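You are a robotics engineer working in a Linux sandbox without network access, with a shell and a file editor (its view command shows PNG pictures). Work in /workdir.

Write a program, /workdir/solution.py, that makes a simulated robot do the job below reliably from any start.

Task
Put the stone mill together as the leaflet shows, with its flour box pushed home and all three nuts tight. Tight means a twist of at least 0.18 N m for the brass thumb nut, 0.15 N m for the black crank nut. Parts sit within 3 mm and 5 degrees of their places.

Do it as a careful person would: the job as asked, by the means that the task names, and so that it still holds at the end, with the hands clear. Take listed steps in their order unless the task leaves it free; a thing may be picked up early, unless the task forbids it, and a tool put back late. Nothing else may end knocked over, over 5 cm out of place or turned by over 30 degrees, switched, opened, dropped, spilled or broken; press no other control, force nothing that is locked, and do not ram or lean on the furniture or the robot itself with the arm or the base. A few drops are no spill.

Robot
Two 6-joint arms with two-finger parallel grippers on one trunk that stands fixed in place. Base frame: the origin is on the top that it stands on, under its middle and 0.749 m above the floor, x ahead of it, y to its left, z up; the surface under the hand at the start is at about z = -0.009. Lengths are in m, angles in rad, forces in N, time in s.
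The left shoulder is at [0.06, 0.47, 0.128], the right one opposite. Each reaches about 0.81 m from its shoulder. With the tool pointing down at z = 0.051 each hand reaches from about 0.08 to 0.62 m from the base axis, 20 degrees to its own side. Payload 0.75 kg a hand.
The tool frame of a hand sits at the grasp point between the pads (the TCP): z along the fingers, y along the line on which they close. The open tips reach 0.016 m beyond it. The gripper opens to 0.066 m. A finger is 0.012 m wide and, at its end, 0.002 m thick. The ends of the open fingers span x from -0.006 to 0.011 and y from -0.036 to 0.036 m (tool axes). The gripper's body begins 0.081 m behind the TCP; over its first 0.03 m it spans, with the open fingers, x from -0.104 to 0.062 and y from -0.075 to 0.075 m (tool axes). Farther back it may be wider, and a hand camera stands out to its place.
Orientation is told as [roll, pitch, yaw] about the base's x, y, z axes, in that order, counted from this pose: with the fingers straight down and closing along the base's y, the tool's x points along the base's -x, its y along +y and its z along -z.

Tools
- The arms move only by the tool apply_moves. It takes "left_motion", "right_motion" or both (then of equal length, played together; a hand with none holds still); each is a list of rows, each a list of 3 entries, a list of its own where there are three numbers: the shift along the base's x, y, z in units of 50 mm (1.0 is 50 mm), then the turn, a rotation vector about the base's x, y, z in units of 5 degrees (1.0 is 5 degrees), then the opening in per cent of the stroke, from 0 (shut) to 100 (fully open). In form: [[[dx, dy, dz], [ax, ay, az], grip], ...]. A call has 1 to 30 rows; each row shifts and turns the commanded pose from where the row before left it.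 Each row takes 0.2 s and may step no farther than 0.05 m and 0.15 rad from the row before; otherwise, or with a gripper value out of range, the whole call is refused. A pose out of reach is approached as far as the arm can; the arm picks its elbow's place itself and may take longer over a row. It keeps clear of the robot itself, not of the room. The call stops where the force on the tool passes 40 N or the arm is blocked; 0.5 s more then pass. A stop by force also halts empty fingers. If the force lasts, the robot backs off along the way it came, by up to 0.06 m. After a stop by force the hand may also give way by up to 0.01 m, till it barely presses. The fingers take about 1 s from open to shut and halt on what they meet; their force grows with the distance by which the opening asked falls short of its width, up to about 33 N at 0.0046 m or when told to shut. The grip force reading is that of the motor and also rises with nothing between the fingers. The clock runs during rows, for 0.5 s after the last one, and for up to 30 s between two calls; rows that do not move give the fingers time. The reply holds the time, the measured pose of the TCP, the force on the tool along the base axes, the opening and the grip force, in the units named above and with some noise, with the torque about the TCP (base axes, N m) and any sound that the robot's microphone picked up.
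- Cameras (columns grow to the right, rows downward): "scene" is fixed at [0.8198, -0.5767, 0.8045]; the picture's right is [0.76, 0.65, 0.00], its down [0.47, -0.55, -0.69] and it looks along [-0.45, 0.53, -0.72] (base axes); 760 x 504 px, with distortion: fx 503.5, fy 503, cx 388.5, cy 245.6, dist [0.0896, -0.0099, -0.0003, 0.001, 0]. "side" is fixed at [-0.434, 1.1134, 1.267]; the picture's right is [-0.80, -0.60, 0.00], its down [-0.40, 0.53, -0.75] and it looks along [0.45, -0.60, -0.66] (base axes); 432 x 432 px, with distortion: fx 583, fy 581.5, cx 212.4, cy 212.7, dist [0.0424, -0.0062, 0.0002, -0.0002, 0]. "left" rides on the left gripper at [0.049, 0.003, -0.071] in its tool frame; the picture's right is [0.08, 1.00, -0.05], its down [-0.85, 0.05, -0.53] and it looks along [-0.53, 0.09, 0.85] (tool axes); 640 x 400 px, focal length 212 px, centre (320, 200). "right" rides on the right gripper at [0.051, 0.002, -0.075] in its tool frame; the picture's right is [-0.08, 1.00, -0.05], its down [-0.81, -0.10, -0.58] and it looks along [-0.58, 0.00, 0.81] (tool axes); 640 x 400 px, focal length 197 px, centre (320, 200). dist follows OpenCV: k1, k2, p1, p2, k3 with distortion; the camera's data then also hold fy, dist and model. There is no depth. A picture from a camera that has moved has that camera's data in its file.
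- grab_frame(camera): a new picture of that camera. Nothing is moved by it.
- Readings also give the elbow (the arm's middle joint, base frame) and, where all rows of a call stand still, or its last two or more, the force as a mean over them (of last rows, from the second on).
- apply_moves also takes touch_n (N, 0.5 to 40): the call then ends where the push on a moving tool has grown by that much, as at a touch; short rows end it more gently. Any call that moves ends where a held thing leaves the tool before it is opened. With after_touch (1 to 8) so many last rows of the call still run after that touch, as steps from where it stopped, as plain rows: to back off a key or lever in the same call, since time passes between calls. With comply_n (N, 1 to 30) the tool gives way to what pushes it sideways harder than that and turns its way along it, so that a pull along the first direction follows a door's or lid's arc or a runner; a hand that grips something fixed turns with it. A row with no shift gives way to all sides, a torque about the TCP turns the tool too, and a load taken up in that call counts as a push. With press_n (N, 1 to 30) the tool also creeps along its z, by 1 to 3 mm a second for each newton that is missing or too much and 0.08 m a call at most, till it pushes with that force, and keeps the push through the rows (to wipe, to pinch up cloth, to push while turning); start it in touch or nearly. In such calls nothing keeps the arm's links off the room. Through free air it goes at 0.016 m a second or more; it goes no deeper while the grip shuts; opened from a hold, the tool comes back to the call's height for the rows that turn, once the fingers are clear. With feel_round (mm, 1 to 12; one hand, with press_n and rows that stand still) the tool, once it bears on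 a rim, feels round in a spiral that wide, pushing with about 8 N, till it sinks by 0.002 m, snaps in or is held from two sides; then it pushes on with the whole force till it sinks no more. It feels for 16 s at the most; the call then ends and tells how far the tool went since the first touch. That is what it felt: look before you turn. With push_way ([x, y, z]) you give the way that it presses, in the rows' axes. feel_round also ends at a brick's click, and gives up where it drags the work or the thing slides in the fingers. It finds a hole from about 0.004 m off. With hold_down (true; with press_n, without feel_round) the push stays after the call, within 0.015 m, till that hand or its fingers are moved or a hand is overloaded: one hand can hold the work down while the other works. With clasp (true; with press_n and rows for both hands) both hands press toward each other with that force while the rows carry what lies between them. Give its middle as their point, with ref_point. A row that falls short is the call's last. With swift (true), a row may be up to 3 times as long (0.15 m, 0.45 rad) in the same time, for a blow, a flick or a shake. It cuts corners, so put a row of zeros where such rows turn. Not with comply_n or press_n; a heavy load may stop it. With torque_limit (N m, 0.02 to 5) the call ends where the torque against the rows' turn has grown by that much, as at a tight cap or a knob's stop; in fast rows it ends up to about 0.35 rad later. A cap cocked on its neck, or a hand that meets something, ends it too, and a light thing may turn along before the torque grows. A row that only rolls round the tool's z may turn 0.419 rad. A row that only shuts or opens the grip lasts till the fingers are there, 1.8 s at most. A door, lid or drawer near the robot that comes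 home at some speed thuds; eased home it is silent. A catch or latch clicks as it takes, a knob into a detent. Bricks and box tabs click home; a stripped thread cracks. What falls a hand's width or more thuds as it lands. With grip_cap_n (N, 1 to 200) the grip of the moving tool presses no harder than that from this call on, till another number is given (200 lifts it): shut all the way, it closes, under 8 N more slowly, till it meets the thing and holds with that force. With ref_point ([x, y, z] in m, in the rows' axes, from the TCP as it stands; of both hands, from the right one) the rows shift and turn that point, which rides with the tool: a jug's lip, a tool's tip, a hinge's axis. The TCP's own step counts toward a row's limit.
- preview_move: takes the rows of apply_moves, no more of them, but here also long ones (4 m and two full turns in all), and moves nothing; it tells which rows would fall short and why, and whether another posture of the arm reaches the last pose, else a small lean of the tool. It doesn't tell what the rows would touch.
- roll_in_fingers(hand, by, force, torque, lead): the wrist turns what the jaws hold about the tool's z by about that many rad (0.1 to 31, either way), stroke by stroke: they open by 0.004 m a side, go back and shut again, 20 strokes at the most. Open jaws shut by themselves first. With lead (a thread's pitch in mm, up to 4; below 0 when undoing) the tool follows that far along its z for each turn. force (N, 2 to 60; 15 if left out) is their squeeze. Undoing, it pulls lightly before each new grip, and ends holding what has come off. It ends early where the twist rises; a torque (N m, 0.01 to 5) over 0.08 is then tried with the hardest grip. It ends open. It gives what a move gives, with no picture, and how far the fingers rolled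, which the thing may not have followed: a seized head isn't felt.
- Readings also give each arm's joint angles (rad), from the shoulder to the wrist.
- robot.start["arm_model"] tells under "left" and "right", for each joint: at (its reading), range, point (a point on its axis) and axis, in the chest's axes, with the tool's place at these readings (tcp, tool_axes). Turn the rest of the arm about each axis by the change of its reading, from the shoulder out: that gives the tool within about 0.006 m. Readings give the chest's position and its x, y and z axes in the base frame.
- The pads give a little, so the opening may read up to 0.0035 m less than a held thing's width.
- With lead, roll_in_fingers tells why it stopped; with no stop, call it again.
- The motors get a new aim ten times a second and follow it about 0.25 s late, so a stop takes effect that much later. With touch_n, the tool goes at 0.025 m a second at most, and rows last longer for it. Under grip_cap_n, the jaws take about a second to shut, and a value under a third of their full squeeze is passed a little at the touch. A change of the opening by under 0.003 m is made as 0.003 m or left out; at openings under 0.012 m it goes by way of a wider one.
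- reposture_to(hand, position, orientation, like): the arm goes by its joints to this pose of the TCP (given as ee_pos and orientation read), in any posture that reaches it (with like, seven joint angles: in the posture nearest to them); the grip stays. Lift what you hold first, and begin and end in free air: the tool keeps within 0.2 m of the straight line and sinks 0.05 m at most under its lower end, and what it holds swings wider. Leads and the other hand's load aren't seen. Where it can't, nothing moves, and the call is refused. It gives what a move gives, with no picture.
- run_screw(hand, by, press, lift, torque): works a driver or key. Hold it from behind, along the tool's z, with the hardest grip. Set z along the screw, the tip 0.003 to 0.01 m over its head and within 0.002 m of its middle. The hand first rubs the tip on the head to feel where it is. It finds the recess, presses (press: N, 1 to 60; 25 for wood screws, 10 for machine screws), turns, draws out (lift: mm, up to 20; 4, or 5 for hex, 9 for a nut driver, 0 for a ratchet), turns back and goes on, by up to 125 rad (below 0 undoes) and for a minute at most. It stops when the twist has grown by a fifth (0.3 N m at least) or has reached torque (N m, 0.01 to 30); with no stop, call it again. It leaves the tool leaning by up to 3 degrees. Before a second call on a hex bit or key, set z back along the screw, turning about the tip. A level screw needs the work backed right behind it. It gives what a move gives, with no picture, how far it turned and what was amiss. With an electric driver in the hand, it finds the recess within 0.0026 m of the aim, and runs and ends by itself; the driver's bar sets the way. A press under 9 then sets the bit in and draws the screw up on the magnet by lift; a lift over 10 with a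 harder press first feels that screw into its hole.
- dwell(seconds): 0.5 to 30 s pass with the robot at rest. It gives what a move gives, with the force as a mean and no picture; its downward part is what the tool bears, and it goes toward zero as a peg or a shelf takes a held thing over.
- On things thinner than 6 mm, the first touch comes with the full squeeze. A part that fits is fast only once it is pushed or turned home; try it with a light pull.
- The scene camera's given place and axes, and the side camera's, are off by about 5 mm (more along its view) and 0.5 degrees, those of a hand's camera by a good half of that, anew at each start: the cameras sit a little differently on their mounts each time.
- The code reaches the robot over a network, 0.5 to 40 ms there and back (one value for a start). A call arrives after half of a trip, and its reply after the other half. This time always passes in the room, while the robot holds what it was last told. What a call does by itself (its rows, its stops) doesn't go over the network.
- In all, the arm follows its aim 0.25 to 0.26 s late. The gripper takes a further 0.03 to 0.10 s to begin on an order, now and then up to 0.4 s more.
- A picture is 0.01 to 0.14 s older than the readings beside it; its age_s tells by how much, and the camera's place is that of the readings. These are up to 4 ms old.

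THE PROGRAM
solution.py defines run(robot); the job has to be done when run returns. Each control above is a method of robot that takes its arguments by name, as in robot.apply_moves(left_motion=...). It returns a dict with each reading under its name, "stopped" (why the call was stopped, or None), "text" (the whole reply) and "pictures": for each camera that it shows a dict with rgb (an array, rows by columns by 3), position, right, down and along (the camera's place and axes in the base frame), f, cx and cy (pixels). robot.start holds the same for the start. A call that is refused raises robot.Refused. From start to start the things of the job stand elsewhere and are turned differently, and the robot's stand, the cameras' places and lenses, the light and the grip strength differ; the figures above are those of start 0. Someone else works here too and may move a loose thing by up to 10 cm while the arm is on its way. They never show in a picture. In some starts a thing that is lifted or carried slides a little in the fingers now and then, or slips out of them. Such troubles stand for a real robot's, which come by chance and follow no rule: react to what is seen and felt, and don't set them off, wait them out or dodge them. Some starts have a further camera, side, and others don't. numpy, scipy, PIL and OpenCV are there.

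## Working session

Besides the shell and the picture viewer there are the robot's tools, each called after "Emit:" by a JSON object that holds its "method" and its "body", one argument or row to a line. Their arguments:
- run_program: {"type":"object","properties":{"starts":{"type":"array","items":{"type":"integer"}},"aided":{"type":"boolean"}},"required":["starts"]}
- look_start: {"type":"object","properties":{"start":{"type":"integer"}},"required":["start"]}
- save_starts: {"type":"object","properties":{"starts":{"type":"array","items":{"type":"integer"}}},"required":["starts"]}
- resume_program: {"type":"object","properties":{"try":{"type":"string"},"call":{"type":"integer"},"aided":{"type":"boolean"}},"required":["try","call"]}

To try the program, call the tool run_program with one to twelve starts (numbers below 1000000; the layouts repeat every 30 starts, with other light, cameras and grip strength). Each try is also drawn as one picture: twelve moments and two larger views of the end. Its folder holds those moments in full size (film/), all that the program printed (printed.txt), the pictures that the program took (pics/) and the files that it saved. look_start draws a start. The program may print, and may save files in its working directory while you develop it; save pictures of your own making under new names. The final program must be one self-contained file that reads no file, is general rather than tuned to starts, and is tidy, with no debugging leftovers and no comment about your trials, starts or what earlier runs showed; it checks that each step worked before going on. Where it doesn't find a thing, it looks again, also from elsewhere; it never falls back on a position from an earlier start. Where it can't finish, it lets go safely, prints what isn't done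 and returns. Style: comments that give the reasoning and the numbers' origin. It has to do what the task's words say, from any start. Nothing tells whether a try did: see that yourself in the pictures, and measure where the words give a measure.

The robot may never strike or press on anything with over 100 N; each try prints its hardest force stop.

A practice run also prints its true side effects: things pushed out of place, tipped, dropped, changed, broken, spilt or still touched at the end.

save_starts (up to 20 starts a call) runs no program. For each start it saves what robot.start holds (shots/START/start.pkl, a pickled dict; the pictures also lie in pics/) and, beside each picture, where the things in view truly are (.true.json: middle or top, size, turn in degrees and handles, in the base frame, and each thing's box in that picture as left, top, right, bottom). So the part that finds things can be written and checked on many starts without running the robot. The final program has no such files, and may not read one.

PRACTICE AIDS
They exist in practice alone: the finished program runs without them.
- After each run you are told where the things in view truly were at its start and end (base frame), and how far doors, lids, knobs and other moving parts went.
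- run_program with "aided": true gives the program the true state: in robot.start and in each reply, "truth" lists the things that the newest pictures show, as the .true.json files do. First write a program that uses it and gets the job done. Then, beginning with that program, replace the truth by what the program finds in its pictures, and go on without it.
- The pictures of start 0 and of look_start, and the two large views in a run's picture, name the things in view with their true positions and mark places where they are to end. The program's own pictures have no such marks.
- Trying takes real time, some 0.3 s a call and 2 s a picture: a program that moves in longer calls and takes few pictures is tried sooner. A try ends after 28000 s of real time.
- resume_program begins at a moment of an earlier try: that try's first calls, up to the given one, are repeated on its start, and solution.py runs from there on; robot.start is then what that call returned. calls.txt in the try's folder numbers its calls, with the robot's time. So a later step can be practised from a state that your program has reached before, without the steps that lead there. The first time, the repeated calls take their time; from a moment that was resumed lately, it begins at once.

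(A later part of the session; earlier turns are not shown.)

```bash
cd /workdir && cat src/c_vision.py src/d_arm.py
```

```text
# ======================================================================================
# Pictures, and fitting a solid's edges to them
# ======================================================================================

class View:
    """A picture with its camera; blockers are solids known to stand in the way."""

    def __init__(self, picture, pose=None, blockers=()):
        self.picture = picture
        self.smooth = cv2.GaussianBlur(picture["rgb"].astype(np.float32), (0, 0), 0.6)
        axes = np.c_[picture["right"], picture["down"], picture["along"]]
        told = make_pose(Rotation.from_matrix(axes).as_matrix(), picture["position"])
        self.pose = told if pose is None else pose
        self.focal = np.array([picture["f"], picture.get("fy", picture["f"])])
        self.centre = np.array([picture["cx"], picture["cy"]]) - 0.5  # to array indices
        self.lens = picture.get("dist", (0, 0))[:2]
        self.size = np.array(self.smooth.shape[1::-1])
        self.blockers = list(blockers)

    @property
    def eye(self):
        return self.pose[:3, 3]

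    def project(self, points):
        local = (points - self.eye) @ self.pose[:3, :3]
        flat = local[..., :2] / np.maximum(local[..., 2:], 1e-4)
        r2 = np.sum(flat ** 2, -1, keepdims=True).clip(0, 2)
        return flat * (1 + self.lens[0] * r2 + self.lens[1] * r2 ** 2) * self.focal + self.centre

    def rays(self, pixels):
        flat = bent = (pixels - self.centre) / self.focal
        for _ in range(4):
            r2 = np.sum(flat ** 2, -1, keepdims=True)
            flat = bent / (1 + self.lens[0] * r2 + self.lens[1] * r2 ** 2)
        return unit(np.concatenate([flat, np.ones_like(flat[..., :1])], -1)) @ self.pose[:3, :3].T

    def sample(self, pixels, image=None):
        pixels = np.asarray(pixels, np.float32)
        image = self.smooth if image is None else image
        grid = pixels.reshape(len(pixels), -1, 2)
        values = cv2.remap(image, grid, None, cv2.INTER_LINEAR, borderMode=cv2.BORDER_REPLICATE)
        return values.reshape(pixels.shape[:-1] + image.shape[2:])

    def shows(self, points, others=()):
        pixels = self.project(points)
        shown = np.all((pixels > 3) & (pixels < self.size - 4), 1)
        for body in self.blockers + list(others):
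            aside = norm(np.cross(unit(points - self.eye), body.middle - self.eye))
            near = shown & (aside < body.radius)
            if near.any():
                shown[near] = ~body.hides(self.eye, points[near])
        return shown

    def edges(self, body, others=(), gap=2.0):
        """Points and directions (base frame) of the body's visible edges, some pixels apart."""
        shape = body.shape
        sight = body.to_shape(self.eye) - shape.points
        rim = np.sum(shape.face_a * sight, 1) * np.sum(shape.face_b * sight, 1) < 0
        points = body.to_world(shape.points[shape.crease | rim])
        along = shape.tangents[shape.crease | rim] @ body.pose[:3, :3].T * body.scale * MM
        length = norm(self.project(points + along) - self.project(points)).clip(0, gap)
        keep = np.diff(np.floor(np.cumsum(length) / gap), prepend=0) > 0
        keep[keep] = self.shows(points[keep], [body, *others])
        return points[keep], unit(along[keep])

    def edge_maps(self):
        """How clear an edge of each of 12 directions lies within 2 px of each pixel."""
        gx, gy = (cv2.Sobel(self.smooth, cv2.CV_32F, i, 1 - i, scale=1 / 8) for i in (1, 0))
        xx, xy, yy = (gx * gx).sum(2), (gx * gy).sum(2), (gy * gy).sum(2)
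        strength = edge_strength(np.sqrt(xx + yy), self.smooth.mean(2))
        twice = np.arctan2(2 * xy, xx - yy)
        maps = (strength * np.cos(twice - np.float32(k * np.pi / 6)).clip(0, 1) ** 4
                for k in range(12))
        return np.array([cv2.blur(cv2.dilate(np.uint8(255 * m), np.ones((3, 3))), (3, 3))
                         for m in maps])

    def edge_cells(self, points, along):
        """The nearest pixel and the direction's number for points on edges."""
        pixels = self.project(points)
        du, dv = np.moveaxis(self.project(points + 1e-4 * along) - pixels, -1, 0)
        return np.round(pixels).astype(int), np.round(np.arctan2(du, -dv) * 12 / np.pi).astype(int) % 12

    def move_scores(self, points, along, moves):
        """The mean edge map under the points, for each of many small moves of them."""
        pixels, bins = self.edge_cells(apply(moves, points), along @ inverse(moves)[:, :3, :3])
        u, v = np.moveaxis(pixels.clip(0, self.size - 1), -1, 0)
        return self.edge_maps[bins, v, u].sum(-1) / (255 * max(len(points), 1))

    def shift_scores(self, points, along, reach):
        """The mean edge map under the points, for every shift of the picture up to reach."""
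        pixels, bins = self.edge_cells(points, along)
        scores = np.zeros((2 * reach + 1,) * 2, np.float32)
        for (u, v), k in zip(pixels - reach, bins):
            patch = self.edge_maps[k][max(v, 0):v + 2 * reach + 1, max(u, 0):u + 2 * reach + 1]
            scores[max(-v, 0):, max(-u, 0):][:patch.shape[0], :patch.shape[1]] += patch
        return scores / (255 * max(len(points), 1))

    def contrast(self, points, along, reach):
        """The change of colour across edges, every half pixel out to reach on both sides."""
        pixels = self.project(points)
        lengthwise = unit(self.project(points + 1e-4 * along) - pixels)
        across = lengthwise[:, ::-1] * [1, -1]
        offsets = np.arange(-2 * reach - 2, 2 * reach + 3) / 2
        line = pixels[:, None] + offsets[:, None] * across[:, None]
        colour = sum(self.sample(line + k * lengthwise[:, None]) for k in (-1, 0, 1)) / 3
        change = norm(colour[:, 2:] - colour[:, :-2])
        return offsets[1:-1], across, change, colour[:, 1:-1].mean(2)


def edge_strength(change, brightness):
    """0 to 1; a step of about 5 % of the local brightness a pixel counts half."""
    return change ** 2 / (change ** 2 + (3 + 0.06 * brightness) ** 2)


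def match_edges(view, points, along, spread):
    """For each edge point: pixels to the likeliest edge in the picture, its weight, and how
    that distance changes as the point moves."""
    offsets, across, change, brightness = view.contrast(points, along, int(2.5 * spread) + 4)
    before, here, after = change[:, 6:-8], change[:, 7:-7], change[:, 8:-6]
    # Sharpened pictures ring beside a strong edge; such side peaks aren't edges.
    strongest = ndimage.maximum_filter1d(change, 9, axis=1)[:, 7:-7]
    peak = (here >= before) & (here > after) & (here > 0.45 * strongest)
    place = offsets[7:-7] + 0.25 * (before - after) / np.minimum(before + after - 2 * here, -1e-6)
    # A true edge has a calm side; a stone's speckles have none.
    unrest = ndimage.uniform_filter1d(change, 7, axis=1)
    clear = (here - 1.2 * np.minimum(unrest[:, :-14], unrest[:, 14:])).clip(0)
    weight = peak * edge_strength(clear, brightness[:, 7:-7]) * np.exp(-0.5 * (place / spread) ** 2)
    best = np.arange(len(points)), weight.argmax(1)
    pixels = view.project(points)
    slope = np.stack([np.sum((view.project(points + 1e-5 * axis) - pixels) * across, 1) / 1e-5
                      for axis in np.eye(3)], 1)
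    return np.where(weight[best] > 0, place[best], 0), weight[best], slope


class Fit:
    """A fitted pose, the share of the edges that the pictures bear out, and the pictures'
    information (inverse covariance) on a step of that pose."""

    def __init__(self, pose, support=0.0, count=0, information=np.zeros((6, 6))):
        self.pose, self.support, self.count, self.information = pose, support, count, information


def fit_pose(views, bodies, leeway, others=(), spreads=(3, 2, 1.3, 0.8), prior=None, pivot=None):
    """Move bodies (as one) till their edges lie on the pictures'. leeway is the standard
    deviation of three shifts, and of three turns about the pivot, from the first one's prior."""
    start = pose = bodies[0].pose
    prior = start if prior is None else prior
    freedoms = np.eye(6)
    if pivot is not None:
        freedoms[:3, 3:] = np.cross(prior[:3, 3] - pivot, np.eye(3)).T
    stiffness = freedoms.T @ np.diag(1 / np.maximum(leeway, 1e-6) ** 2) @ freedoms
    for k, spread in enumerate(spreads):
        if k in (0, len(spreads) - 2):  # what is visible changes little on the way
            moved = [body.at(pose @ inverse(start) @ body.pose) for body in bodies]
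            seen = []
            for view in views:
                found = [view.edges(body, [*others, *(b for b in moved if b is not body)])
                         for body in moved]
                points, along = (np.vstack(part) for part in zip(*found))
                if len(points):
                    seen.append((view, apply(inverse(pose), points), along @ pose[:3, :3]))
            if sum(len(points) for _, points, _ in seen) < 6:
                return Fit(start)
        for _ in range(3):
            rows = []
            for view, points, along in seen:
                arm = points @ pose[:3, :3].T
                miss, weight, slope = match_edges(view, arm + pose[:3, 3],
                                                  along @ pose[:3, :3].T, spread)
                rows.append(np.c_[miss, weight, slope, np.cross(arm, slope)])
            rows = np.vstack(rows)
            # Neighbouring points err together, so each counts as being good to 1.5 px only.
            weighted = rows[:, 2:] * rows[:, 1:2] / max(spread, 1.5) ** 2
            information = weighted.T @ rows[:, 2:]
            pull = weighted.T @ rows[:, 0] + stiffness @ step_between(pose, prior)
            pose = nudged(pose, np.linalg.solve(information + stiffness, pull))
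    return Fit(pose, rows[:, 1].mean(), len(rows), information)


def search(views, body, poses, reach, slop=0.0, others=()):
    """Slide the body from each pose over the table by up to reach. Gives (score, pose) for the
    best place of each, best first. Each picture may be off by slop, in m at the body."""
    steps = np.linspace(-reach, reach, 2 * int(reach / 0.001) + 1)
    moves = np.transpose(combinations(steps, steps, [0]))
    results = []
    for pose in poses:
        total, weights = np.zeros(len(moves)), 2.0  # a few points alone must not win
        for view in views:
            points, along = view.edges(body.at(pose), others, gap=3.5)
            if len(points) > 5:
                middle = points.mean(0)
                pixels = np.round(view.project(middle + moves) - view.project(middle)).astype(int)
                play = int(slop * view.focal[0] / norm(middle - view.eye))
                span = min(np.abs(pixels).max() + play, 90)
                scores = ndimage.maximum_filter(view.shift_scores(points, along, span), 2 * play + 1)
                column, row = (pixels + span).clip(0, 2 * span).T
                total += np.sqrt(len(points)) * scores[row, column]
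                weights += np.sqrt(len(points))
        results.append((total.max() / weights, shift(*moves[total.argmax()]) @ pose))
    return sorted(results, key=lambda result: -result[0])


def sight_search(view, body, reach):
    """The body's pose that suits a picture whose camera may be turned by some degrees."""
    def swung(pose, step):
        return nudged(shift(*view.eye), step) @ shift(*-view.eye) @ pose

    best, sight = (0.0, body.pose), body.middle - view.eye
    for roll, zoom in itertools.product(np.arange(-6, 7, 2) * DEG, (-0.06, -0.02, 0.02, 0.06)):
        pose = swung(body.pose, np.r_[zoom * sight, roll * unit(sight)])
        for span in (reach, 8):
            points, along = view.edges(body.at(pose), gap=5)
            if len(points) < 20:
                break
            _, score, _, peak = cv2.minMaxLoc(view.shift_scores(points, along, span))
            seen = view.rays(view.project(points.mean(0)) + peak - span)
            pose = swung(pose, np.r_[0, 0, 0, np.cross(unit(points.mean(0) - view.eye), seen)])
        else:
            best = max(best, (score, pose), key=lambda result: result[0])
    return best[1]


# ======================================================================================
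# One arm: kinematics, the gripper's shape, and moving in spite of soft joints
# ======================================================================================

# Links and ranges as robot.start["arm_model"] gives them. Joints are counted here without the
# dummy third one, and on both arms in the sense of the right one.
UPPER_ARM, FOREARM, HAND = np.array([0.05955, 0.0, 0.3]), 0.3, 0.1997
# The elbow is stretched at 0.2, and the robot doesn't take its wrist through straight (0).
JOINT_LOW = np.array([-3.054, -1.815, 0.2, -3.054, 0.0, -3.054])
JOINT_HIGH = np.array([3.054, 1.222, 3.107, 3.054, 2.199, 3.054])
# Room for the readings' offsets (up to 0.09 rad) and for the command's lead over the joint.
# Near those two straight postures a millimetre at the tool takes much of a joint's way.
JOINT_LOW += [0.1, 0.1, 0.38, 0.2, 0.3, 0.2]
JOINT_HIGH -= [0.1, 0.08, 0.2, 0.2, 0.12, 0.2]
LEARNING = np.array([0.2, 0.7, 0.3, 0.12, 0.15, 0.12])  # less where the lead is mostly chance
STROKE = 0.066
PAD = np.array([2.7, 0.0, 11.0]) * MM  # the middle of the fingers' last 10 mm, in the tool frame

# The gripper in mm (tool frame), measured in pictures that one hand took of the other. Each
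# entry: z0, z1, (x0, x1, y0, y1) at z0 and at z1. A finger's y counts from its pad.
FINGER = [(-35, 16, (-19.9, 17.8, 0, 24.4), (-2.2, 7.6, 0, 1.5)),
          (-45, -35, (-30, 32, 0, 29), (-19.9, 17.8, 0, 24.4)),
          (-62, -45, (-30, 32, 0, 29), None), (-81, -62, (-22, 22, 0, 29), None)]
PALM = [(-105, -81, (-22, 22, -75, 75), None), (-230, -105, (-40, 28, -32, 32), None),
        (-115, -92, (-60, -22, -16, 16), (-40, -22, -16, 16)),
        (-145, -100, (-112, -60, -22, 22), None), (-97, -70, (37, 63, -13, 13), None)]
CAMERA = Shape([Prism(oblong(*PALM[-1][2]), *PALM[-1][:2])], spacing=400)
LINK = Shape([rod(45, -30, 330, sides=8)], spacing=400)


class Trouble(Exception):
    """A step didn't go as planned."""


class Stuck(Exception):
    """The job can't go on."""


class Moved(Trouble):
    """A part isn't where it was last known to be."""

    def __init__(self, part, how="isn't where it was"):
        super().__init__(f"the {part.name} {how}")
        self.part = part


def gripper_blocks(opening):
    def placed(span, sign):
        return (*span[:2], *sorted(sign * (opening / 2 + y) for y in span[2:]))

    return ([(z0, z1, placed(low, sign), placed(high or low, sign))
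             for z0, z1, low, high in FINGER for sign in (-1, 1)]
            + [(z0, z1, low, high or low) for z0, z1, low, high in PALM])


@functools.cache
def gripper_shape(opening):
    """The gripper as something that hides things, with 1 mm to spare; opening in mm."""
    spare = np.array([-1, 1, -1, 1])
    return Shape([Prism(oblong(*(low + spare)), z0, z1 + 1, top=oblong(*(high + spare)))
                  for z0, z1, low, high in gripper_blocks(opening)[:-1]], spacing=200)


@functools.cache
def gripper_balls(opening):
    """Balls (x, y, z, radius in m) that fill the gripper; opening in mm."""
    def spread(low, high, radius):
        inset = min(0.8 * radius, (high - low) / 2)
        count = 1 + int(np.ceil((high - low - 2.1 * radius) / (1.5 * radius)))
        return np.linspace(low + inset, high - inset, count) if count > 1 else [(low + high) / 2]

    balls = []
    for z0, z1, low, high in gripper_blocks(opening):
        z = z1
        while z > z0 + 3:
            x0, x1, y0, y1 = np.add(low, np.subtract(high, low) * (z - z0) / (z1 - z0))
            radius = np.clip(min(y1 - y0, z1 - z0) / 1.8, 1.2, 10 if z1 > -95 else 20)
            balls += itertools.product(spread(x0, x1, radius), spread(y0, y1, radius),
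                                       [max(z - 0.8 * radius, z0 + 0.8 * radius)], [radius])
            z -= max(1.5 * radius, 3)
    return np.array(balls) * MM


def fingertip_shape(opening):
    """The fingers' outline near the tips, where their inner faces fall back by 4.7 mm in 51."""
    shape = Shape([Prism(oblong(-19.9, 17.75, *sorted(sign * (opening / 2 + np.r_[4.74, 24.4]))),
                         -35, 16,
                         top=oblong(-2.23, 7.61, *sorted(sign * (opening / 2 + np.r_[0, 1.53]))))
                   for sign in (-1, 1)], spacing=0.5)
    shape.crease[:] = False
    shape.face_a[shape.points[:, 2] < -20] = 0  # farther back the fingers are curved
    return shape


def chain(joints):
    """The frames of shoulder, elbow and tool, from the shoulder's place."""
    q = np.moveaxis(joints, -1, 0)
    shoulder = turn(2, q[0]) @ turn(1, q[1])
    elbow = shoulder @ shift(*UPPER_ARM) @ turn(1, q[2])
    wrist = elbow @ shift(z=FOREARM) @ turn(2, q[3]) @ turn(1, q[4]) @ turn(2, q[5])
    return np.array([shoulder, elbow, wrist @ shift(z=HAND)])


def unchain(poses):
    """Joint angles for tool poses from the shoulder; out of reach, the elbow is stretched."""
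    wrist = apply(poses, [0, 0, -HAND])
    upper, kink = norm(UPPER_ARM), np.arctan2(UPPER_ARM[0], UPPER_ARM[2])
    bend = np.arccos(np.clip((norm(wrist) ** 2 - upper ** 2 - FOREARM ** 2)
                             / (2 * upper * FOREARM), -1, 1))
    swing = np.arctan2(wrist[..., 1], wrist[..., 0])
    reach = (np.arctan2(norm(wrist[..., :2]), wrist[..., 2])
             - np.arctan2(FOREARM * np.sin(bend), upper + FOREARM * np.cos(bend)))
    rest = inverse(turn(2, swing) @ turn(1, reach + bend)) @ poses
    return np.stack([swing, reach - kink, bend + kink, np.arctan2(rest[..., 1, 2], rest[..., 0, 2]),
                     lean(rest), np.arctan2(rest[..., 2, 1], -rest[..., 2, 0])], -1)


def slack(joints):
    """How far the joint that is nearest to its limit may still go."""
    return np.minimum(joints - JOINT_LOW, JOINT_HIGH - joints).min(-1)


def loads(joints):
    """The weight's moment on shoulder and elbow, as a share of that of the level arm."""
    elbow = np.sin(joints[..., 1] + joints[..., 2])
    return 0.6 * np.sin(joints[..., 1] + 0.2) + 0.4 * elbow, elbow


class Arm:
    """Poses and joint angles here are the true ones, as far as calibration knows them; what
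    the robot reads is called told."""

    def __init__(self, robot, side):
        self.robot, self.side = robot, side
        self.mirror = 1 if side == "right" else -1
        self.shoulder = np.add(robot.start["chest position"],
                               robot.start["arm_model"][side]["point"][1])
        # The six joints' offsets, shoulder and elbow flex, the shoulder's shift and its tilt.
        self.errors = np.zeros(13)
        self.local = np.eye(4)     # what the latest look at the mill showed to be left over
        self.grip = 100.0
        self.held = None           # a Body whose pose is given in the tool frame
        self.read(robot.start)
        self.mount = inverse(self.told_pose) @ View(robot.start["pictures"][side]).pose
        self.aim = self.told_pose  # the commanded pose, from which rows count
        self.stop = None           # why the last move was cut short
        self.learnt = np.zeros((2, 6))  # see leads()

    def read(self, reply):
        side, mirror = self.side, self.mirror
        axes = Rotation.from_euler("xyz", reply[side + "_orientation"]).as_matrix() * [-1, 1, -1]
        self.told_pose = make_pose(axes, reply[side + "_ee_pos"])
        self.told = np.delete(reply[side + "_joint angles"], 2) * [mirror, 1, 1, mirror, 1, mirror]
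        self.opening = reply[side + "_grip_width"]
        self.reply = reply

    def root(self, errors):
        return nudged(shift(*self.shoulder), np.r_[errors[8:], 0])

    def frames(self, joints):
        return self.local @ self.root(self.errors) @ chain(joints)

    def forward(self, joints):
        return self.frames(joints)[2]

    def solve(self, poses):
        return unchain(inverse(self.local @ self.root(self.errors)) @ poses)

    def solve_told(self, pose):
        return unchain(shift(*-self.shoulder) @ pose)

    def corrected(self, told, told_pose, errors):
        """The true pose for readings; the pose is told more finely than the angles."""
        joints = told + errors[:6]
        joints[1:3] += errors[6:8] * loads(told)
        return (self.root(errors) @ chain(joints)[2]
                @ inverse(shift(*self.shoulder) @ chain(told)[2]) @ told_pose)

    @property
    def pose(self):
        return self.local @ self.corrected(self.told, self.told_pose, self.errors)

    @property
    def joints(self):
        return self.solve(self.pose)

    def balls(self, joints, opening=None):
        """Centres (a set for each row of joints) and radii of balls that fill the arm."""
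        gripper = gripper_balls(round((self.opening if opening is None else opening) / MM))
        shoulder, elbow, tool = self.frames(joints)
        shares = np.linspace(0.2, 1, 9)[:, None]
        centres = [apply(tool, gripper[:, :3]), apply(shoulder, shares * UPPER_ARM),
                   apply(elbow, (shares - 0.1) * FOREARM * UP)]
        return np.concatenate(centres, -2), np.r_[gripper[:, 3], [0.045] * 18]

    def bodies(self, pose=None, opening=None):
        """The gripper, its camera and the two long links, as things in the way."""
        pose = self.pose if pose is None else pose
        shoulder, elbow, _ = self.frames(self.solve(pose))
        return [Body("gripper", gripper_shape(round((opening or self.opening) / MM)), pose),
                Body("camera", CAMERA, pose), Body("forearm", LINK, elbow),
                Body("upper arm", LINK, shoulder @ turn(1, 0.2))]

    def find_mount(self, picture):
        """Correct the camera's place on the hand from where it sees the open fingertips."""
        view = View(picture, self.mount)
        tips = Body("fingertips", fingertip_shape(self.opening / MM), np.eye(4))
        scores = cv2.blur(view.shift_scores(*view.edges(tips), 25), (5, 5))
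        middle = np.array([0, 0, 0.005])
        ray = view.rays(view.project(middle) + cv2.minMaxLoc(scores)[3] - 25)
        guess = shift(*(view.eye + ray * norm(middle - view.eye) - middle))
        fit = fit_pose([view], [tips.at(guess)], [0.003] * 3 + [0.005] * 3,
                       spreads=(8, 6, 4, 3, 2, 1), prior=np.eye(4))
        return fit.support, inverse(fit.pose) @ self.mount

    def leads(self, joints):
        """How far the command is ahead of each joint as it slides backward, and forward: a
        rough rule from moving the joints to and fro, plus what this arm's moves have shown."""
        shoulder, elbow = loads(joints)
        sag = np.array([0, -0.026 * shoulder, -0.006 * elbow, 0, 0, 0])
        friction = np.array([0.003, 0.004 + 0.02 * abs(shoulder), 0.01, 0.003, 0.005, 0.003])
        return np.sort([sag - friction, sag + friction] + self.learnt, axis=0)

    @property
    def lead(self):
        return self.solve_told(self.aim) - self.solve_told(self.told_pose)

    def follow(self, path, opening=None, touching=False, rest=0, **options):
        """Go through rows of joint angles; False if the call was cut short. A joint stays put
        till its command is ahead by what friction takes, so that lead is added as it sets off.
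        The motors count in steps of 0.0015 rad; less than that isn't worth setting off for."""
        if opening is not None:
            self.grip = float(np.clip(100 * opening / STROKE, 0, 100))
        if self.stop and len(path):
            self.restate_aim()
        before = self.joints
        offsets = self.solve_told(self.told_pose) - before
        lead, sliding, aims = np.clip(self.lead, *self.leads(before)), np.zeros(6), []
        for joints in path:
            share = np.clip(np.abs(joints - before) / 0.002, 0, 1)
            lead += share * (np.choose(joints > before, self.leads(joints)) - lead)
            sliding += share * (np.sign(joints - before) - sliding)
            aims.append(shift(*self.shoulder) @ chain(joints + offsets + lead)[2])
            before = joints
        arrived = self.command(aims, rest, **options)
        if arrived and not touching:
            misses = self.lead - self.leads(self.joints)
            self.learnt += LEARNING * np.clip([-sliding, sliding], 0, 1) * misses.clip(-0.02, 0.02)
            self.learnt = self.learnt.clip(-LEARNING / 20, LEARNING / 20)
        return arrived

    def command(self, aims, rest=0, **options):
        """Pass the commanded pose through aims, then stand still for some rows."""
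        steps = []
        for aim in aims:
            step = step_between(self.aim, aim)
            count = 1 + int(max(norm(step[:3]) / 0.049, norm(step[3:]) / 0.148))
            steps += [step / count] * count
            self.aim = aim
        rows = [[list(step[:3] / 0.05), list(step[3:] / (5 * DEG)), self.grip]
                for step in steps + [np.zeros(6)] * rest]
        for first in range(0, len(rows), 30):
            self.read(self.robot.apply_moves(**{self.side + "_motion": rows[first:first + 30]},
                                             **options))
            stop = self.reply["stopped"] or ("out of reach" in self.reply["text"]) * "out of reach"
            self.stop = stop or self.stop
            if self.held and self.opening < 0.0012:  # the thinnest wall reads 0.0025 m
                part, self.held = self.held.at(self.pose @ self.held.pose), None
                raise Moved(part, "slipped out of the fingers")
            if stop:
                return False
        return True

    def restate_aim(self):
        """Rows add up with some drift, and a stop takes the command back to about where the
        tool rests. A posture is absolute."""
        if self.stop:
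            resting = self.solve_told(self.told_pose) + self.leads(self.joints).mean(0)
            self.aim, self.stop = shift(*self.shoulder) @ chain(resting)[2], None
        angles = Rotation.from_matrix(self.aim[:3, :3] * [-1, 1, -1]).as_euler("xyz")
        with contextlib.suppress(self.robot.Refused):
            self.read(self.robot.reposture_to(
                hand=self.side, position=list(self.aim[:3, 3]), orientation=list(angles),
                like=self.reply[self.side + "_joint angles"]))

    def line(self, goal, speed=0.08, start=None):
        """Poses along the straight way to a pose, one for each row of 0.2 s."""
        start = self.pose if start is None else start
        step = step_between(start, goal)
        count = 1 + int(max(norm(step[:3]), 0.12 * norm(step[3:])) / (0.2 * speed))
        return [nudged(start, step * (k + 1) / count) for k in range(count)]

    def trace(self, poses, **options):
        path = self.solve(np.array(poses))
        if slack(path).min() < min(slack(self.joints), 0) - 0.15:
            raise Trouble(f"the {self.side} arm doesn't reach there")
        return self.follow(path, **options)

    def move(self, goal, speed=0.08, **options):
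        return self.trace(self.line(goal, speed), **options)

    def wriggle(self, goal, point, radius, twist, rows=24):
        """Move to a pose while a point (tool frame) circles and twists about the vertical.
        Shoulder and elbow take no part in that: friction would make them jump as they turn back."""
        start, joints = self.pose, self.joints
        shares = np.arange(1, rows + 1) / rows
        path = self.solve(np.array([nudged(start, s * step_between(start, goal)) for s in shares]))
        here, *moved = self.forward(joints + 1e-4 * np.eye(7, 6, -1)) @ shift(*point)
        rates = np.transpose([step_between(here, pose) / 1e-4 for pose in moved]) * [1, 0, 0, 1, 1, 1]
        weights = np.diag([1, 1, 0.1, 0.02, 0.02, 0.1])
        phase = np.arange(rows) * 2 * np.pi / 6
        swell = np.sin(np.pi * shares).clip(0) ** 0.3
        steps = np.outer(radius * np.cos(phase), np.eye(6)[0]) + np.outer(radius * np.sin(phase), np.eye(6)[1])
        steps[:, 5] = twist * np.sin(0.62 * phase)
        path += swell[:, None] * steps @ (np.linalg.pinv(weights @ rates) @ weights).T
        return self.follow(path, touching=True)

    def set_opening(self, opening, **options):
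        self.follow([], opening, touching=True, rest=2, **options)

    def settle(self, goal, tolerance=0.0007, speed=0.05, **options):
        """Move, and correct what friction has left over; the height matters less."""
        for _ in range(5):
            self.move(goal, speed, **options)
            if norm(step_between(self.pose, goal) * [1, 1, 0.4, 0.04, 0.04, 0.04]) < tolerance:
                break
```

```bash
cd /workdir && cat src/e_bench.py src/f_mill.py
```

```text
# ======================================================================================
# What stands on the table, and ways for the arms between it
# ======================================================================================

TRAVEL_ROOM = 0.03  # on the way the tool sags by up to 0.02 m and cuts corners
PARKED = np.array([0, -0.55, 1.7, 0, 1.7, 0])


@functools.cache
def sparse_points(shape):
    """Points on the shape's edges, about 6 mm apart."""
    return shape.points[np.unique(np.round(shape.points / 6), axis=0, return_index=True)[1]]


class Bench:
    def __init__(self, robot):
        self.robot = robot
        self.arms = [Arm(robot, "left"), Arm(robot, "right")]
        self.table = 0.0   # the table's height and the parts' scale, till they are measured
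        self.scale = 1.0
        self.mill = []     # the base, then the parts fitted so far
        self.loose = []    # what else is on the table
        self.unseen = 0.0  # how tall the things may be that haven't been found yet
        self.fixtures = [Body("mast", MAST, np.eye(4))]
        self.fixtures += [Body(arm.side, ARM_FOOT, shift(*arm.shoulder[:2])) for arm in self.arms]
        self.chance = np.random.default_rng(0)

    def other(self, arm):
        return self.arms[arm is self.arms[0]]

    def things(self):
        return self.fixtures + self.mill + self.loose

    def room(self, arm, joints, opening=None, held=None, ignore=(), floor=0.0, other=None):
        """For each row of joint angles, the gap (up to 0.05 m) between everything else and the
        arm with the held part. The table counts as lower by floor; other stands for the other
        arm's bodies where it will be elsewhere by then."""
        joints = np.atleast_2d(joints)
        centres, radii = arm.balls(joints, opening)
        gripper = len(radii) - 18
        # The robot keeps its gripper some centimetres off its own upper arm.
        own = norm(centres[:, :gripper:3, None] - centres[:, None, gripper:gripper + 9:2])
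        own = (own - radii[:gripper:3, None]).min((1, 2)) - 0.075
        if held is not None:
            points = apply(arm.forward(joints), held.to_world(sparse_points(held.shape)))
            centres = np.concatenate([centres, points], 1)
            radii = np.r_[radii, np.zeros(points.shape[1])]
        gaps = np.minimum(centres[..., 2] - radii - self.table - self.unseen + floor, 0.05)
        gaps[:, gripper:gripper + 9] = 0.05  # the upper arm never points down
        for body in [*self.things(), *(self.other(arm).bodies() if other is None else other)]:
            if body not in ignore:
                near = norm(centres - body.middle) - radii < body.radius + gaps.min(1)[:, None]
                if body.name == arm.side:
                    near[:, gripper:gripper + 9] = False
                if near.any():
                    reach = np.broadcast_to(radii, near.shape)[near]
                    gaps[near] = np.minimum(gaps[near], body.distance(centres[near]) - reach)
        return np.minimum(gaps.min(1), own)

    def way_out(self, arm, joints):
        """Joint angles, 0.01 m apart, on the roomiest straight way out into free air."""
        pose, ways = arm.forward(joints), []
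        inward = unit((arm.shoulder - pose[:3, 3]) * [1, 1, 0])
        for way in unit(np.array([UP, -pose[:3, 2], UP + inward, 0.2 * UP + inward])):
            path = arm.solve(shift(*np.outer(way, np.arange(0, 0.2, 0.01))) @ pose)
            room = np.where(slack(path) > -0.1, self.room(arm, path, held=arm.held), 0)
            last = np.argmax(room.clip(None, TRAVEL_ROOM))
            if room[0] >= TRAVEL_ROOM:
                return path[:1]
            crowding = np.exp(-room[:last + 1] / 0.004).sum() + 100 * (TRAVEL_ROOM - room[last]).clip(0)
            ways.append((crowding, path[:last + 1]))
        return min(ways, key=lambda way: way[0])[1]

    def route(self, arm, start, goal):
        """Joint angles to pass on the shortest clear way, by two stations at the most."""
        ends = np.array([start, goal])
        end_poses, end_room = arm.forward(ends), self.room(arm, ends, held=arm.held)

        def length(a, b):
            return np.abs((a - b) * [0.5, 0.5, 0.4, 0.25, 0.25, 0.12]).sum(-1)

        @functools.cache
        def clear(i, j):
            way = np.linspace(stations[i], stations[j], 2 + int(lengths[i, j] / 0.025))
            # Where an end is cramped, the way has to gain room as it leaves that end.
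            needed = np.min(end_room - 0.002 + 0.1 * length(way[:, None], ends), 1)
            return np.all(self.room(arm, way, held=arm.held) > np.minimum(needed, TRAVEL_ROOM))

        stations = [*ends]
        for end, pose in zip(ends, end_poses):
            inward = unit((arm.shoulder - pose[:3, 3]) * [1, 1, 0])
            rise, back = combinations([0.03, 0.07, 0.13, 0.2, 0.28, 0.36], [0, 0.08, 0.2])
            steps = [*(rise[:, None] * UP + back[:, None] * inward), -0.06 * pose[:3, 2],
                     *self.chance.normal([0, 0, 0.1], 0.08, (12, 3))]
            stations += [*arm.solve(shift(*np.transpose(steps)) @ pose),
                         np.r_[end[0], -0.3, 1.3, 0, 1.5, end[5]]]
        stations = np.array(stations)
        usable = (slack(stations) > 0) & (self.room(arm, stations, held=arm.held) > 0.005)
        stations = np.vstack([ends, stations[2:][usable[2:]]])
        lengths = length(stations[:, None], stations)
        total = lengths[0][:, None] + lengths + lengths[1]
        for i, j in zip(*np.unravel_index(np.argsort(total, axis=None), total.shape)):
            if clear(0, i) and clear(j, 1) and clear(i, j):
                return stations[[0, i, j, 1]]
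        raise Trouble(f"there is no clear way for the {arm.side} arm")

    def travel(self, arm, goal, opening=None):
        """Go to joint angles, gathering speed gently after each station and losing it before.
        The fingers go to a new opening only in free air."""
        leaving = self.way_out(arm, arm.joints)
        if opening is not None and abs(min(opening, STROKE) - arm.opening) > 0.002:
            arm.follow(leaving[1:])
            arm.set_opening(opening)
            leaving = self.way_out(arm, arm.joints)
        arriving = self.way_out(arm, goal)[::-1]
        stations, path = self.route(arm, leaving[-1], arriving[0]), [*leaving[1:]]
        for start, end in zip(stations, stations[1:]):
            poses = arm.forward(np.linspace(start, end, 9))
            steps = np.array([step_between(a, b) for a, b in zip(poses, poses[1:])])
            count = 8 * max(norm(steps[:, :3]).max() / 0.04, norm(steps[:, 3:]).max() / 0.13,
                            np.abs(end - start).max() / 1.6)
            if count > 0.02:
                pace = np.r_[0.25, 0.6, np.ones(max(int(count - 0.7), 0)), 0.6, 0.25]
                path += [start + (end - start) * share for share in np.cumsum(pace) / pace.sum()]
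        arrived = arm.follow(path)
        arm.restate_aim()
        if not arrived or len(arriving) > 1 and not arm.follow(arriving):
            raise Trouble(f"the {arm.side} arm was stopped on its way")

    def park(self, arm):
        """Fold the arm up over its own side of the table."""
        if np.abs(arm.joints - PARKED).max() > 0.25:
            self.travel(arm, PARKED, None if arm.held else STROKE)

    def lookouts(self, arm, point, distances, dips, rolls=(0,), slant=20):
        """Joint angles from which the hand's camera sees a point, with the distance, the
        sight's dip and bearing, and the roll about it. The sight passes the fingertips at a
        slant of 27 degrees to the fingers; at a smaller one they don't hide the point."""
        distance, dip, bearing, roll = combinations(distances, np.radians(dips),
                                                    np.arange(24) * 15 * DEG, np.radians(rolls))
        poses = (shift(*point) @ turn(2, bearing) @ turn(1, np.pi / 2 + dip) @ turn(2, roll)
                 @ shift(z=-distance) @ turn(1, slant * DEG) @ shift(*-arm.mount[:3, 3]))
        joints = arm.solve(poses)
        usable = slack(joints) > 0.08
        return [values[usable] for values in (joints, distance, dip, bearing, roll)]

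    def go_to_best(self, arm, joints, costs, room=0.025):
        """Take the open hand to the cheapest joint angles with room and a way; give their index."""
        order, tries = np.argsort(costs), 0
        for first in range(0, len(order), 40):
            batch = order[first:first + 40]
            for index in batch[self.room(arm, joints[batch], STROKE) > room]:
                try:
                    self.travel(arm, joints[index], STROKE)
                    return index
                except Trouble:
                    tries += 1
                    if tries == 4:
                        raise
        raise Trouble(f"the {arm.side} arm has no room there")

    def look(self, arm):
        """A picture from the hand's camera, placed by the calibrated arm."""
        picture = self.robot.grab_frame(camera=arm.side)["pictures"][arm.side]
        return View(picture, arm.pose @ arm.mount, arm.bodies()[:1] + self.other(arm).bodies())


# ======================================================================================
# Finding the mill's base, and calibrating both arms on it
# ======================================================================================

def table_grid(cell, height):
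    """Points that cover everything within reach of the arms."""
    x, y = np.meshgrid(np.arange(-0.4, 0.85, cell), np.arange(-0.9, 0.9, cell), indexing="ij")
    return np.stack([x, y, np.full_like(x, height)], -1)


def peaks(scores, apart, least):
    """Indices of local maxima, highest first."""
    found = np.argwhere((scores == ndimage.maximum_filter(scores, apart)) & (scores > least))
    return sorted(map(tuple, found), key=lambda index: -scores[index])


class Sighting:
    """A picture of the base with the arm's readings, and where the base seems to be in it."""

    def __init__(self, arm, view):
        self.arm, self.told, self.told_pose, self.view = arm, arm.told, arm.told_pose, view

    def measure(self, base, reach=0):
        tool = self.arm.corrected(self.told, self.told_pose, self.arm.errors)
        self.view.blockers[0].pose, self.view.pose = tool, tool @ self.arm.mount
        guess = sight_search(self.view, base, reach) if reach else base.pose
        fit = fit_pose([self.view], [base.at(guess)], [0.02] * 3 + [0.1] * 3,
                       spreads=(5, 3, 2, 1.3, 0.8))
        self.base, self.scale = fit.pose, base.scale
        self.good = fit.support > 0.46 and fit.count > 150
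        # No set of offsets explains the arm to better than 0.3 mm and 2 mrad.
        spread = (np.linalg.inv(fit.information + np.eye(6))
                  + np.diag([0.0003] * 3 + [0.002] * 3) ** 2)
        self.weights = self.good * np.linalg.cholesky(np.linalg.inv(spread)).T


class MillFinder(Bench):
    def fixed_views(self):
        blockers = [body for arm in self.arms for body in arm.bodies()] + self.fixtures
        return [View(self.robot.grab_frame(camera=name)["pictures"][name], blockers=blockers)
                for name in ("scene", "side") if name in self.robot.start["pictures"]]

    def find_base(self, views):
        """Try the base's edges on each large patch that is warmer in colour than the table."""
        grid = table_grid(0.005, 0.055)
        fits = []
        for view in views:
            colour = view.sample(view.project(grid))
            shown = view.shows(grid.reshape(-1, 3)).reshape(grid.shape[:2])
            warmth = (colour[..., 0] - colour[..., 2]) / (colour.sum(2) + 30)
            ahead = shown & (norm(grid[..., :2] - [0.3, 0]) < 0.35)
            if not ahead.any():
                continue
            warm = np.float32(shown & (warmth > np.median(warmth[ahead]) + 0.03))
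            patches = cv2.GaussianBlur(warm, (0, 0), 7) - cv2.GaussianBlur(warm, (0, 0), 25)
            for index in peaks(patches, 15, 0.12)[:6]:
                base = Body("base", BASE, shift(*grid[index][:2], self.table))
                poses = base.pose @ turn(2, np.arange(0, 360, 8) * DEG)
                for _, pose in search([view], base, poses, 0.05, 0.005)[:3]:
                    fits += [(fit_pose([view], [Body("base", BASE, pose, scale)],
                                       [0.02, 0.02, 0.001, 0, 0, 0.2]), scale)
                             for scale in (0.94, 0.99, 1.04)]
        fits = [(fit, scale) for fit, scale in fits if fit.count > 120 and fit.support > 0.38]
        fits.sort(key=lambda found: -found[0].support)
        return [Body("base", BASE, fit.pose, scale) for k, (fit, scale) in enumerate(fits)
                if all(norm(fit.pose[:3, 3] - other.pose[:3, 3]) > 0.05 for other, _ in fits[:k])]

    def calibrate(self, base):
        """Look at the base in many postures. That gives the joints' offsets, the cameras'
        seats, and the base's pose and size. Gives the pictures; None if it isn't the base."""
        self.mill, self.scale = [base], base.scale
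        sightings, seats = [], {arm: arm.mount for arm in self.arms}
        for arm in sorted(self.arms, key=lambda arm: norm(arm.shoulder - base.middle)):
            joints, distance = self.lookouts(arm, base.middle, (0.21, 0.26, 0.32),
                                             range(30, 90, 10), range(-180, 180, 30), 22)[:2]
            novelty, mounts = np.minimum(1, 2 - np.abs(joints[:, 5])), []
            for count in range(10):
                self.go_to_best(arm, joints, 5 * distance - novelty)
                novelty = np.minimum(novelty if count else 9,
                                     norm((joints - arm.joints) * [1, 1, 1, 1, 1, 0.4]))
                sightings.append(Sighting(arm, self.look(arm)))
                sightings[-1].measure(base, 50 if count < 3 else 20)
                mounts.append(arm.find_mount(sightings[-1].view.picture))
                seats[arm] = max(mounts, key=lambda found: found[0])[1]
                self.adjust(sightings, seats)
                if sum(not sighting.good for sighting in sightings[-count - 1:]) > 4:
                    self.park(arm)
                    return None
            self.park(arm)
        views = [sighting.view for sighting in sightings]
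        for last in (False, True):
            for sighting in sightings:
                sighting.measure(base)
            self.adjust(sightings, seats)
            placed = [view for view in views if self.anchor(view) is not None]
            if not last:
                self.find_front(placed)
        return placed

    def adjust(self, sightings, seats):
        """Least squares over all sightings so far; seats are the cameras' by the fingertips."""
        base = self.mill[0]
        start, scale = base.pose, base.scale
        # Expected sizes: of the base's error so far; then of Arm.errors and the seat's error.
        of_arm = [0.05] * 6 + [0.005] * 2 + [0.008, 0.003, 0.0015, 0.007, 0.007]
        sizes = np.r_[[0.015] * 3, 0.05, 0.04, (of_arm + [0.001] * 3 + [0.007] * 3) * 2]

        def unpack(shares):
            values = shares * sizes
            arms = {arm: (part[:13], nudged(seats[arm], part[13:]))
                    for arm, part in zip(self.arms, np.split(values[5:], 2))}
            return nudged(start, np.r_[values[:3], 0, 0, values[3]]), scale + values[4], arms

        def misses(shares):
            pose, size, arms = unpack(shares)
            rows = [shares]
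            for sighting in sightings:
                errors, mount = arms[sighting.arm]
                tool = sighting.arm.corrected(sighting.told, sighting.told_pose, errors)
                seen = inverse(tool @ mount) @ pose
                seen[:3, 3] *= sighting.scale / size
                miss = sighting.weights @ step_between(sighting.view.pose @ seen, sighting.base)
                rows.append(miss / (1 + miss @ miss / 20) ** 0.35)  # a false fit counts little
            return np.concatenate(rows)

        result = least_squares(misses, np.zeros(len(sizes)), ftol=1e-4, max_nfev=40)
        base.pose, base.scale, arms = unpack(result.x)
        self.scale, self.table = base.scale, base.pose[2, 3]
        for arm in self.arms:
            arm.errors, arm.mount = arms[arm]

    def anchor(self, view, others=()):
        """Correct a picture's camera by the mill in it; gives that correction, or None."""
        firm = [body for body in self.mill if body.name not in TURNING]
        fit = fit_pose([view], firm, [0.003] * 3 + [0.008] * 3, spreads=(4, 2.5, 1.5, 0.8),
                       others=[*others, *(body for body in self.things() if body not in firm)])
        if fit.support < 0.3 or fit.count < 60:
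            return None
        correction = self.mill[0].pose @ inverse(fit.pose)
        view.pose = correction @ view.pose
        return correction

    def find_front(self, views):
        """But for the opening for the flour box, the base looks much the same from both sides."""
        base, evidence = self.mill[0], 0.0
        for view, side in itertools.product(views, (-1, 1)):
            points = base.to_world(np.transpose(combinations([side * FRONT], [-41, 41],
                                                             range(12, 46, 3))))
            points = points[view.shows(points, [base])]
            if len(points):
                weight = match_edges(view, points, np.tile(UP, (len(points), 1)), 1.0)[1]
                evidence += side * np.sum(weight - 0.25)
        if evidence < 0:
            base.pose = base.pose @ shift(2 * BASE.middle[0] * self.scale * MM) @ turn(2, np.pi)
```

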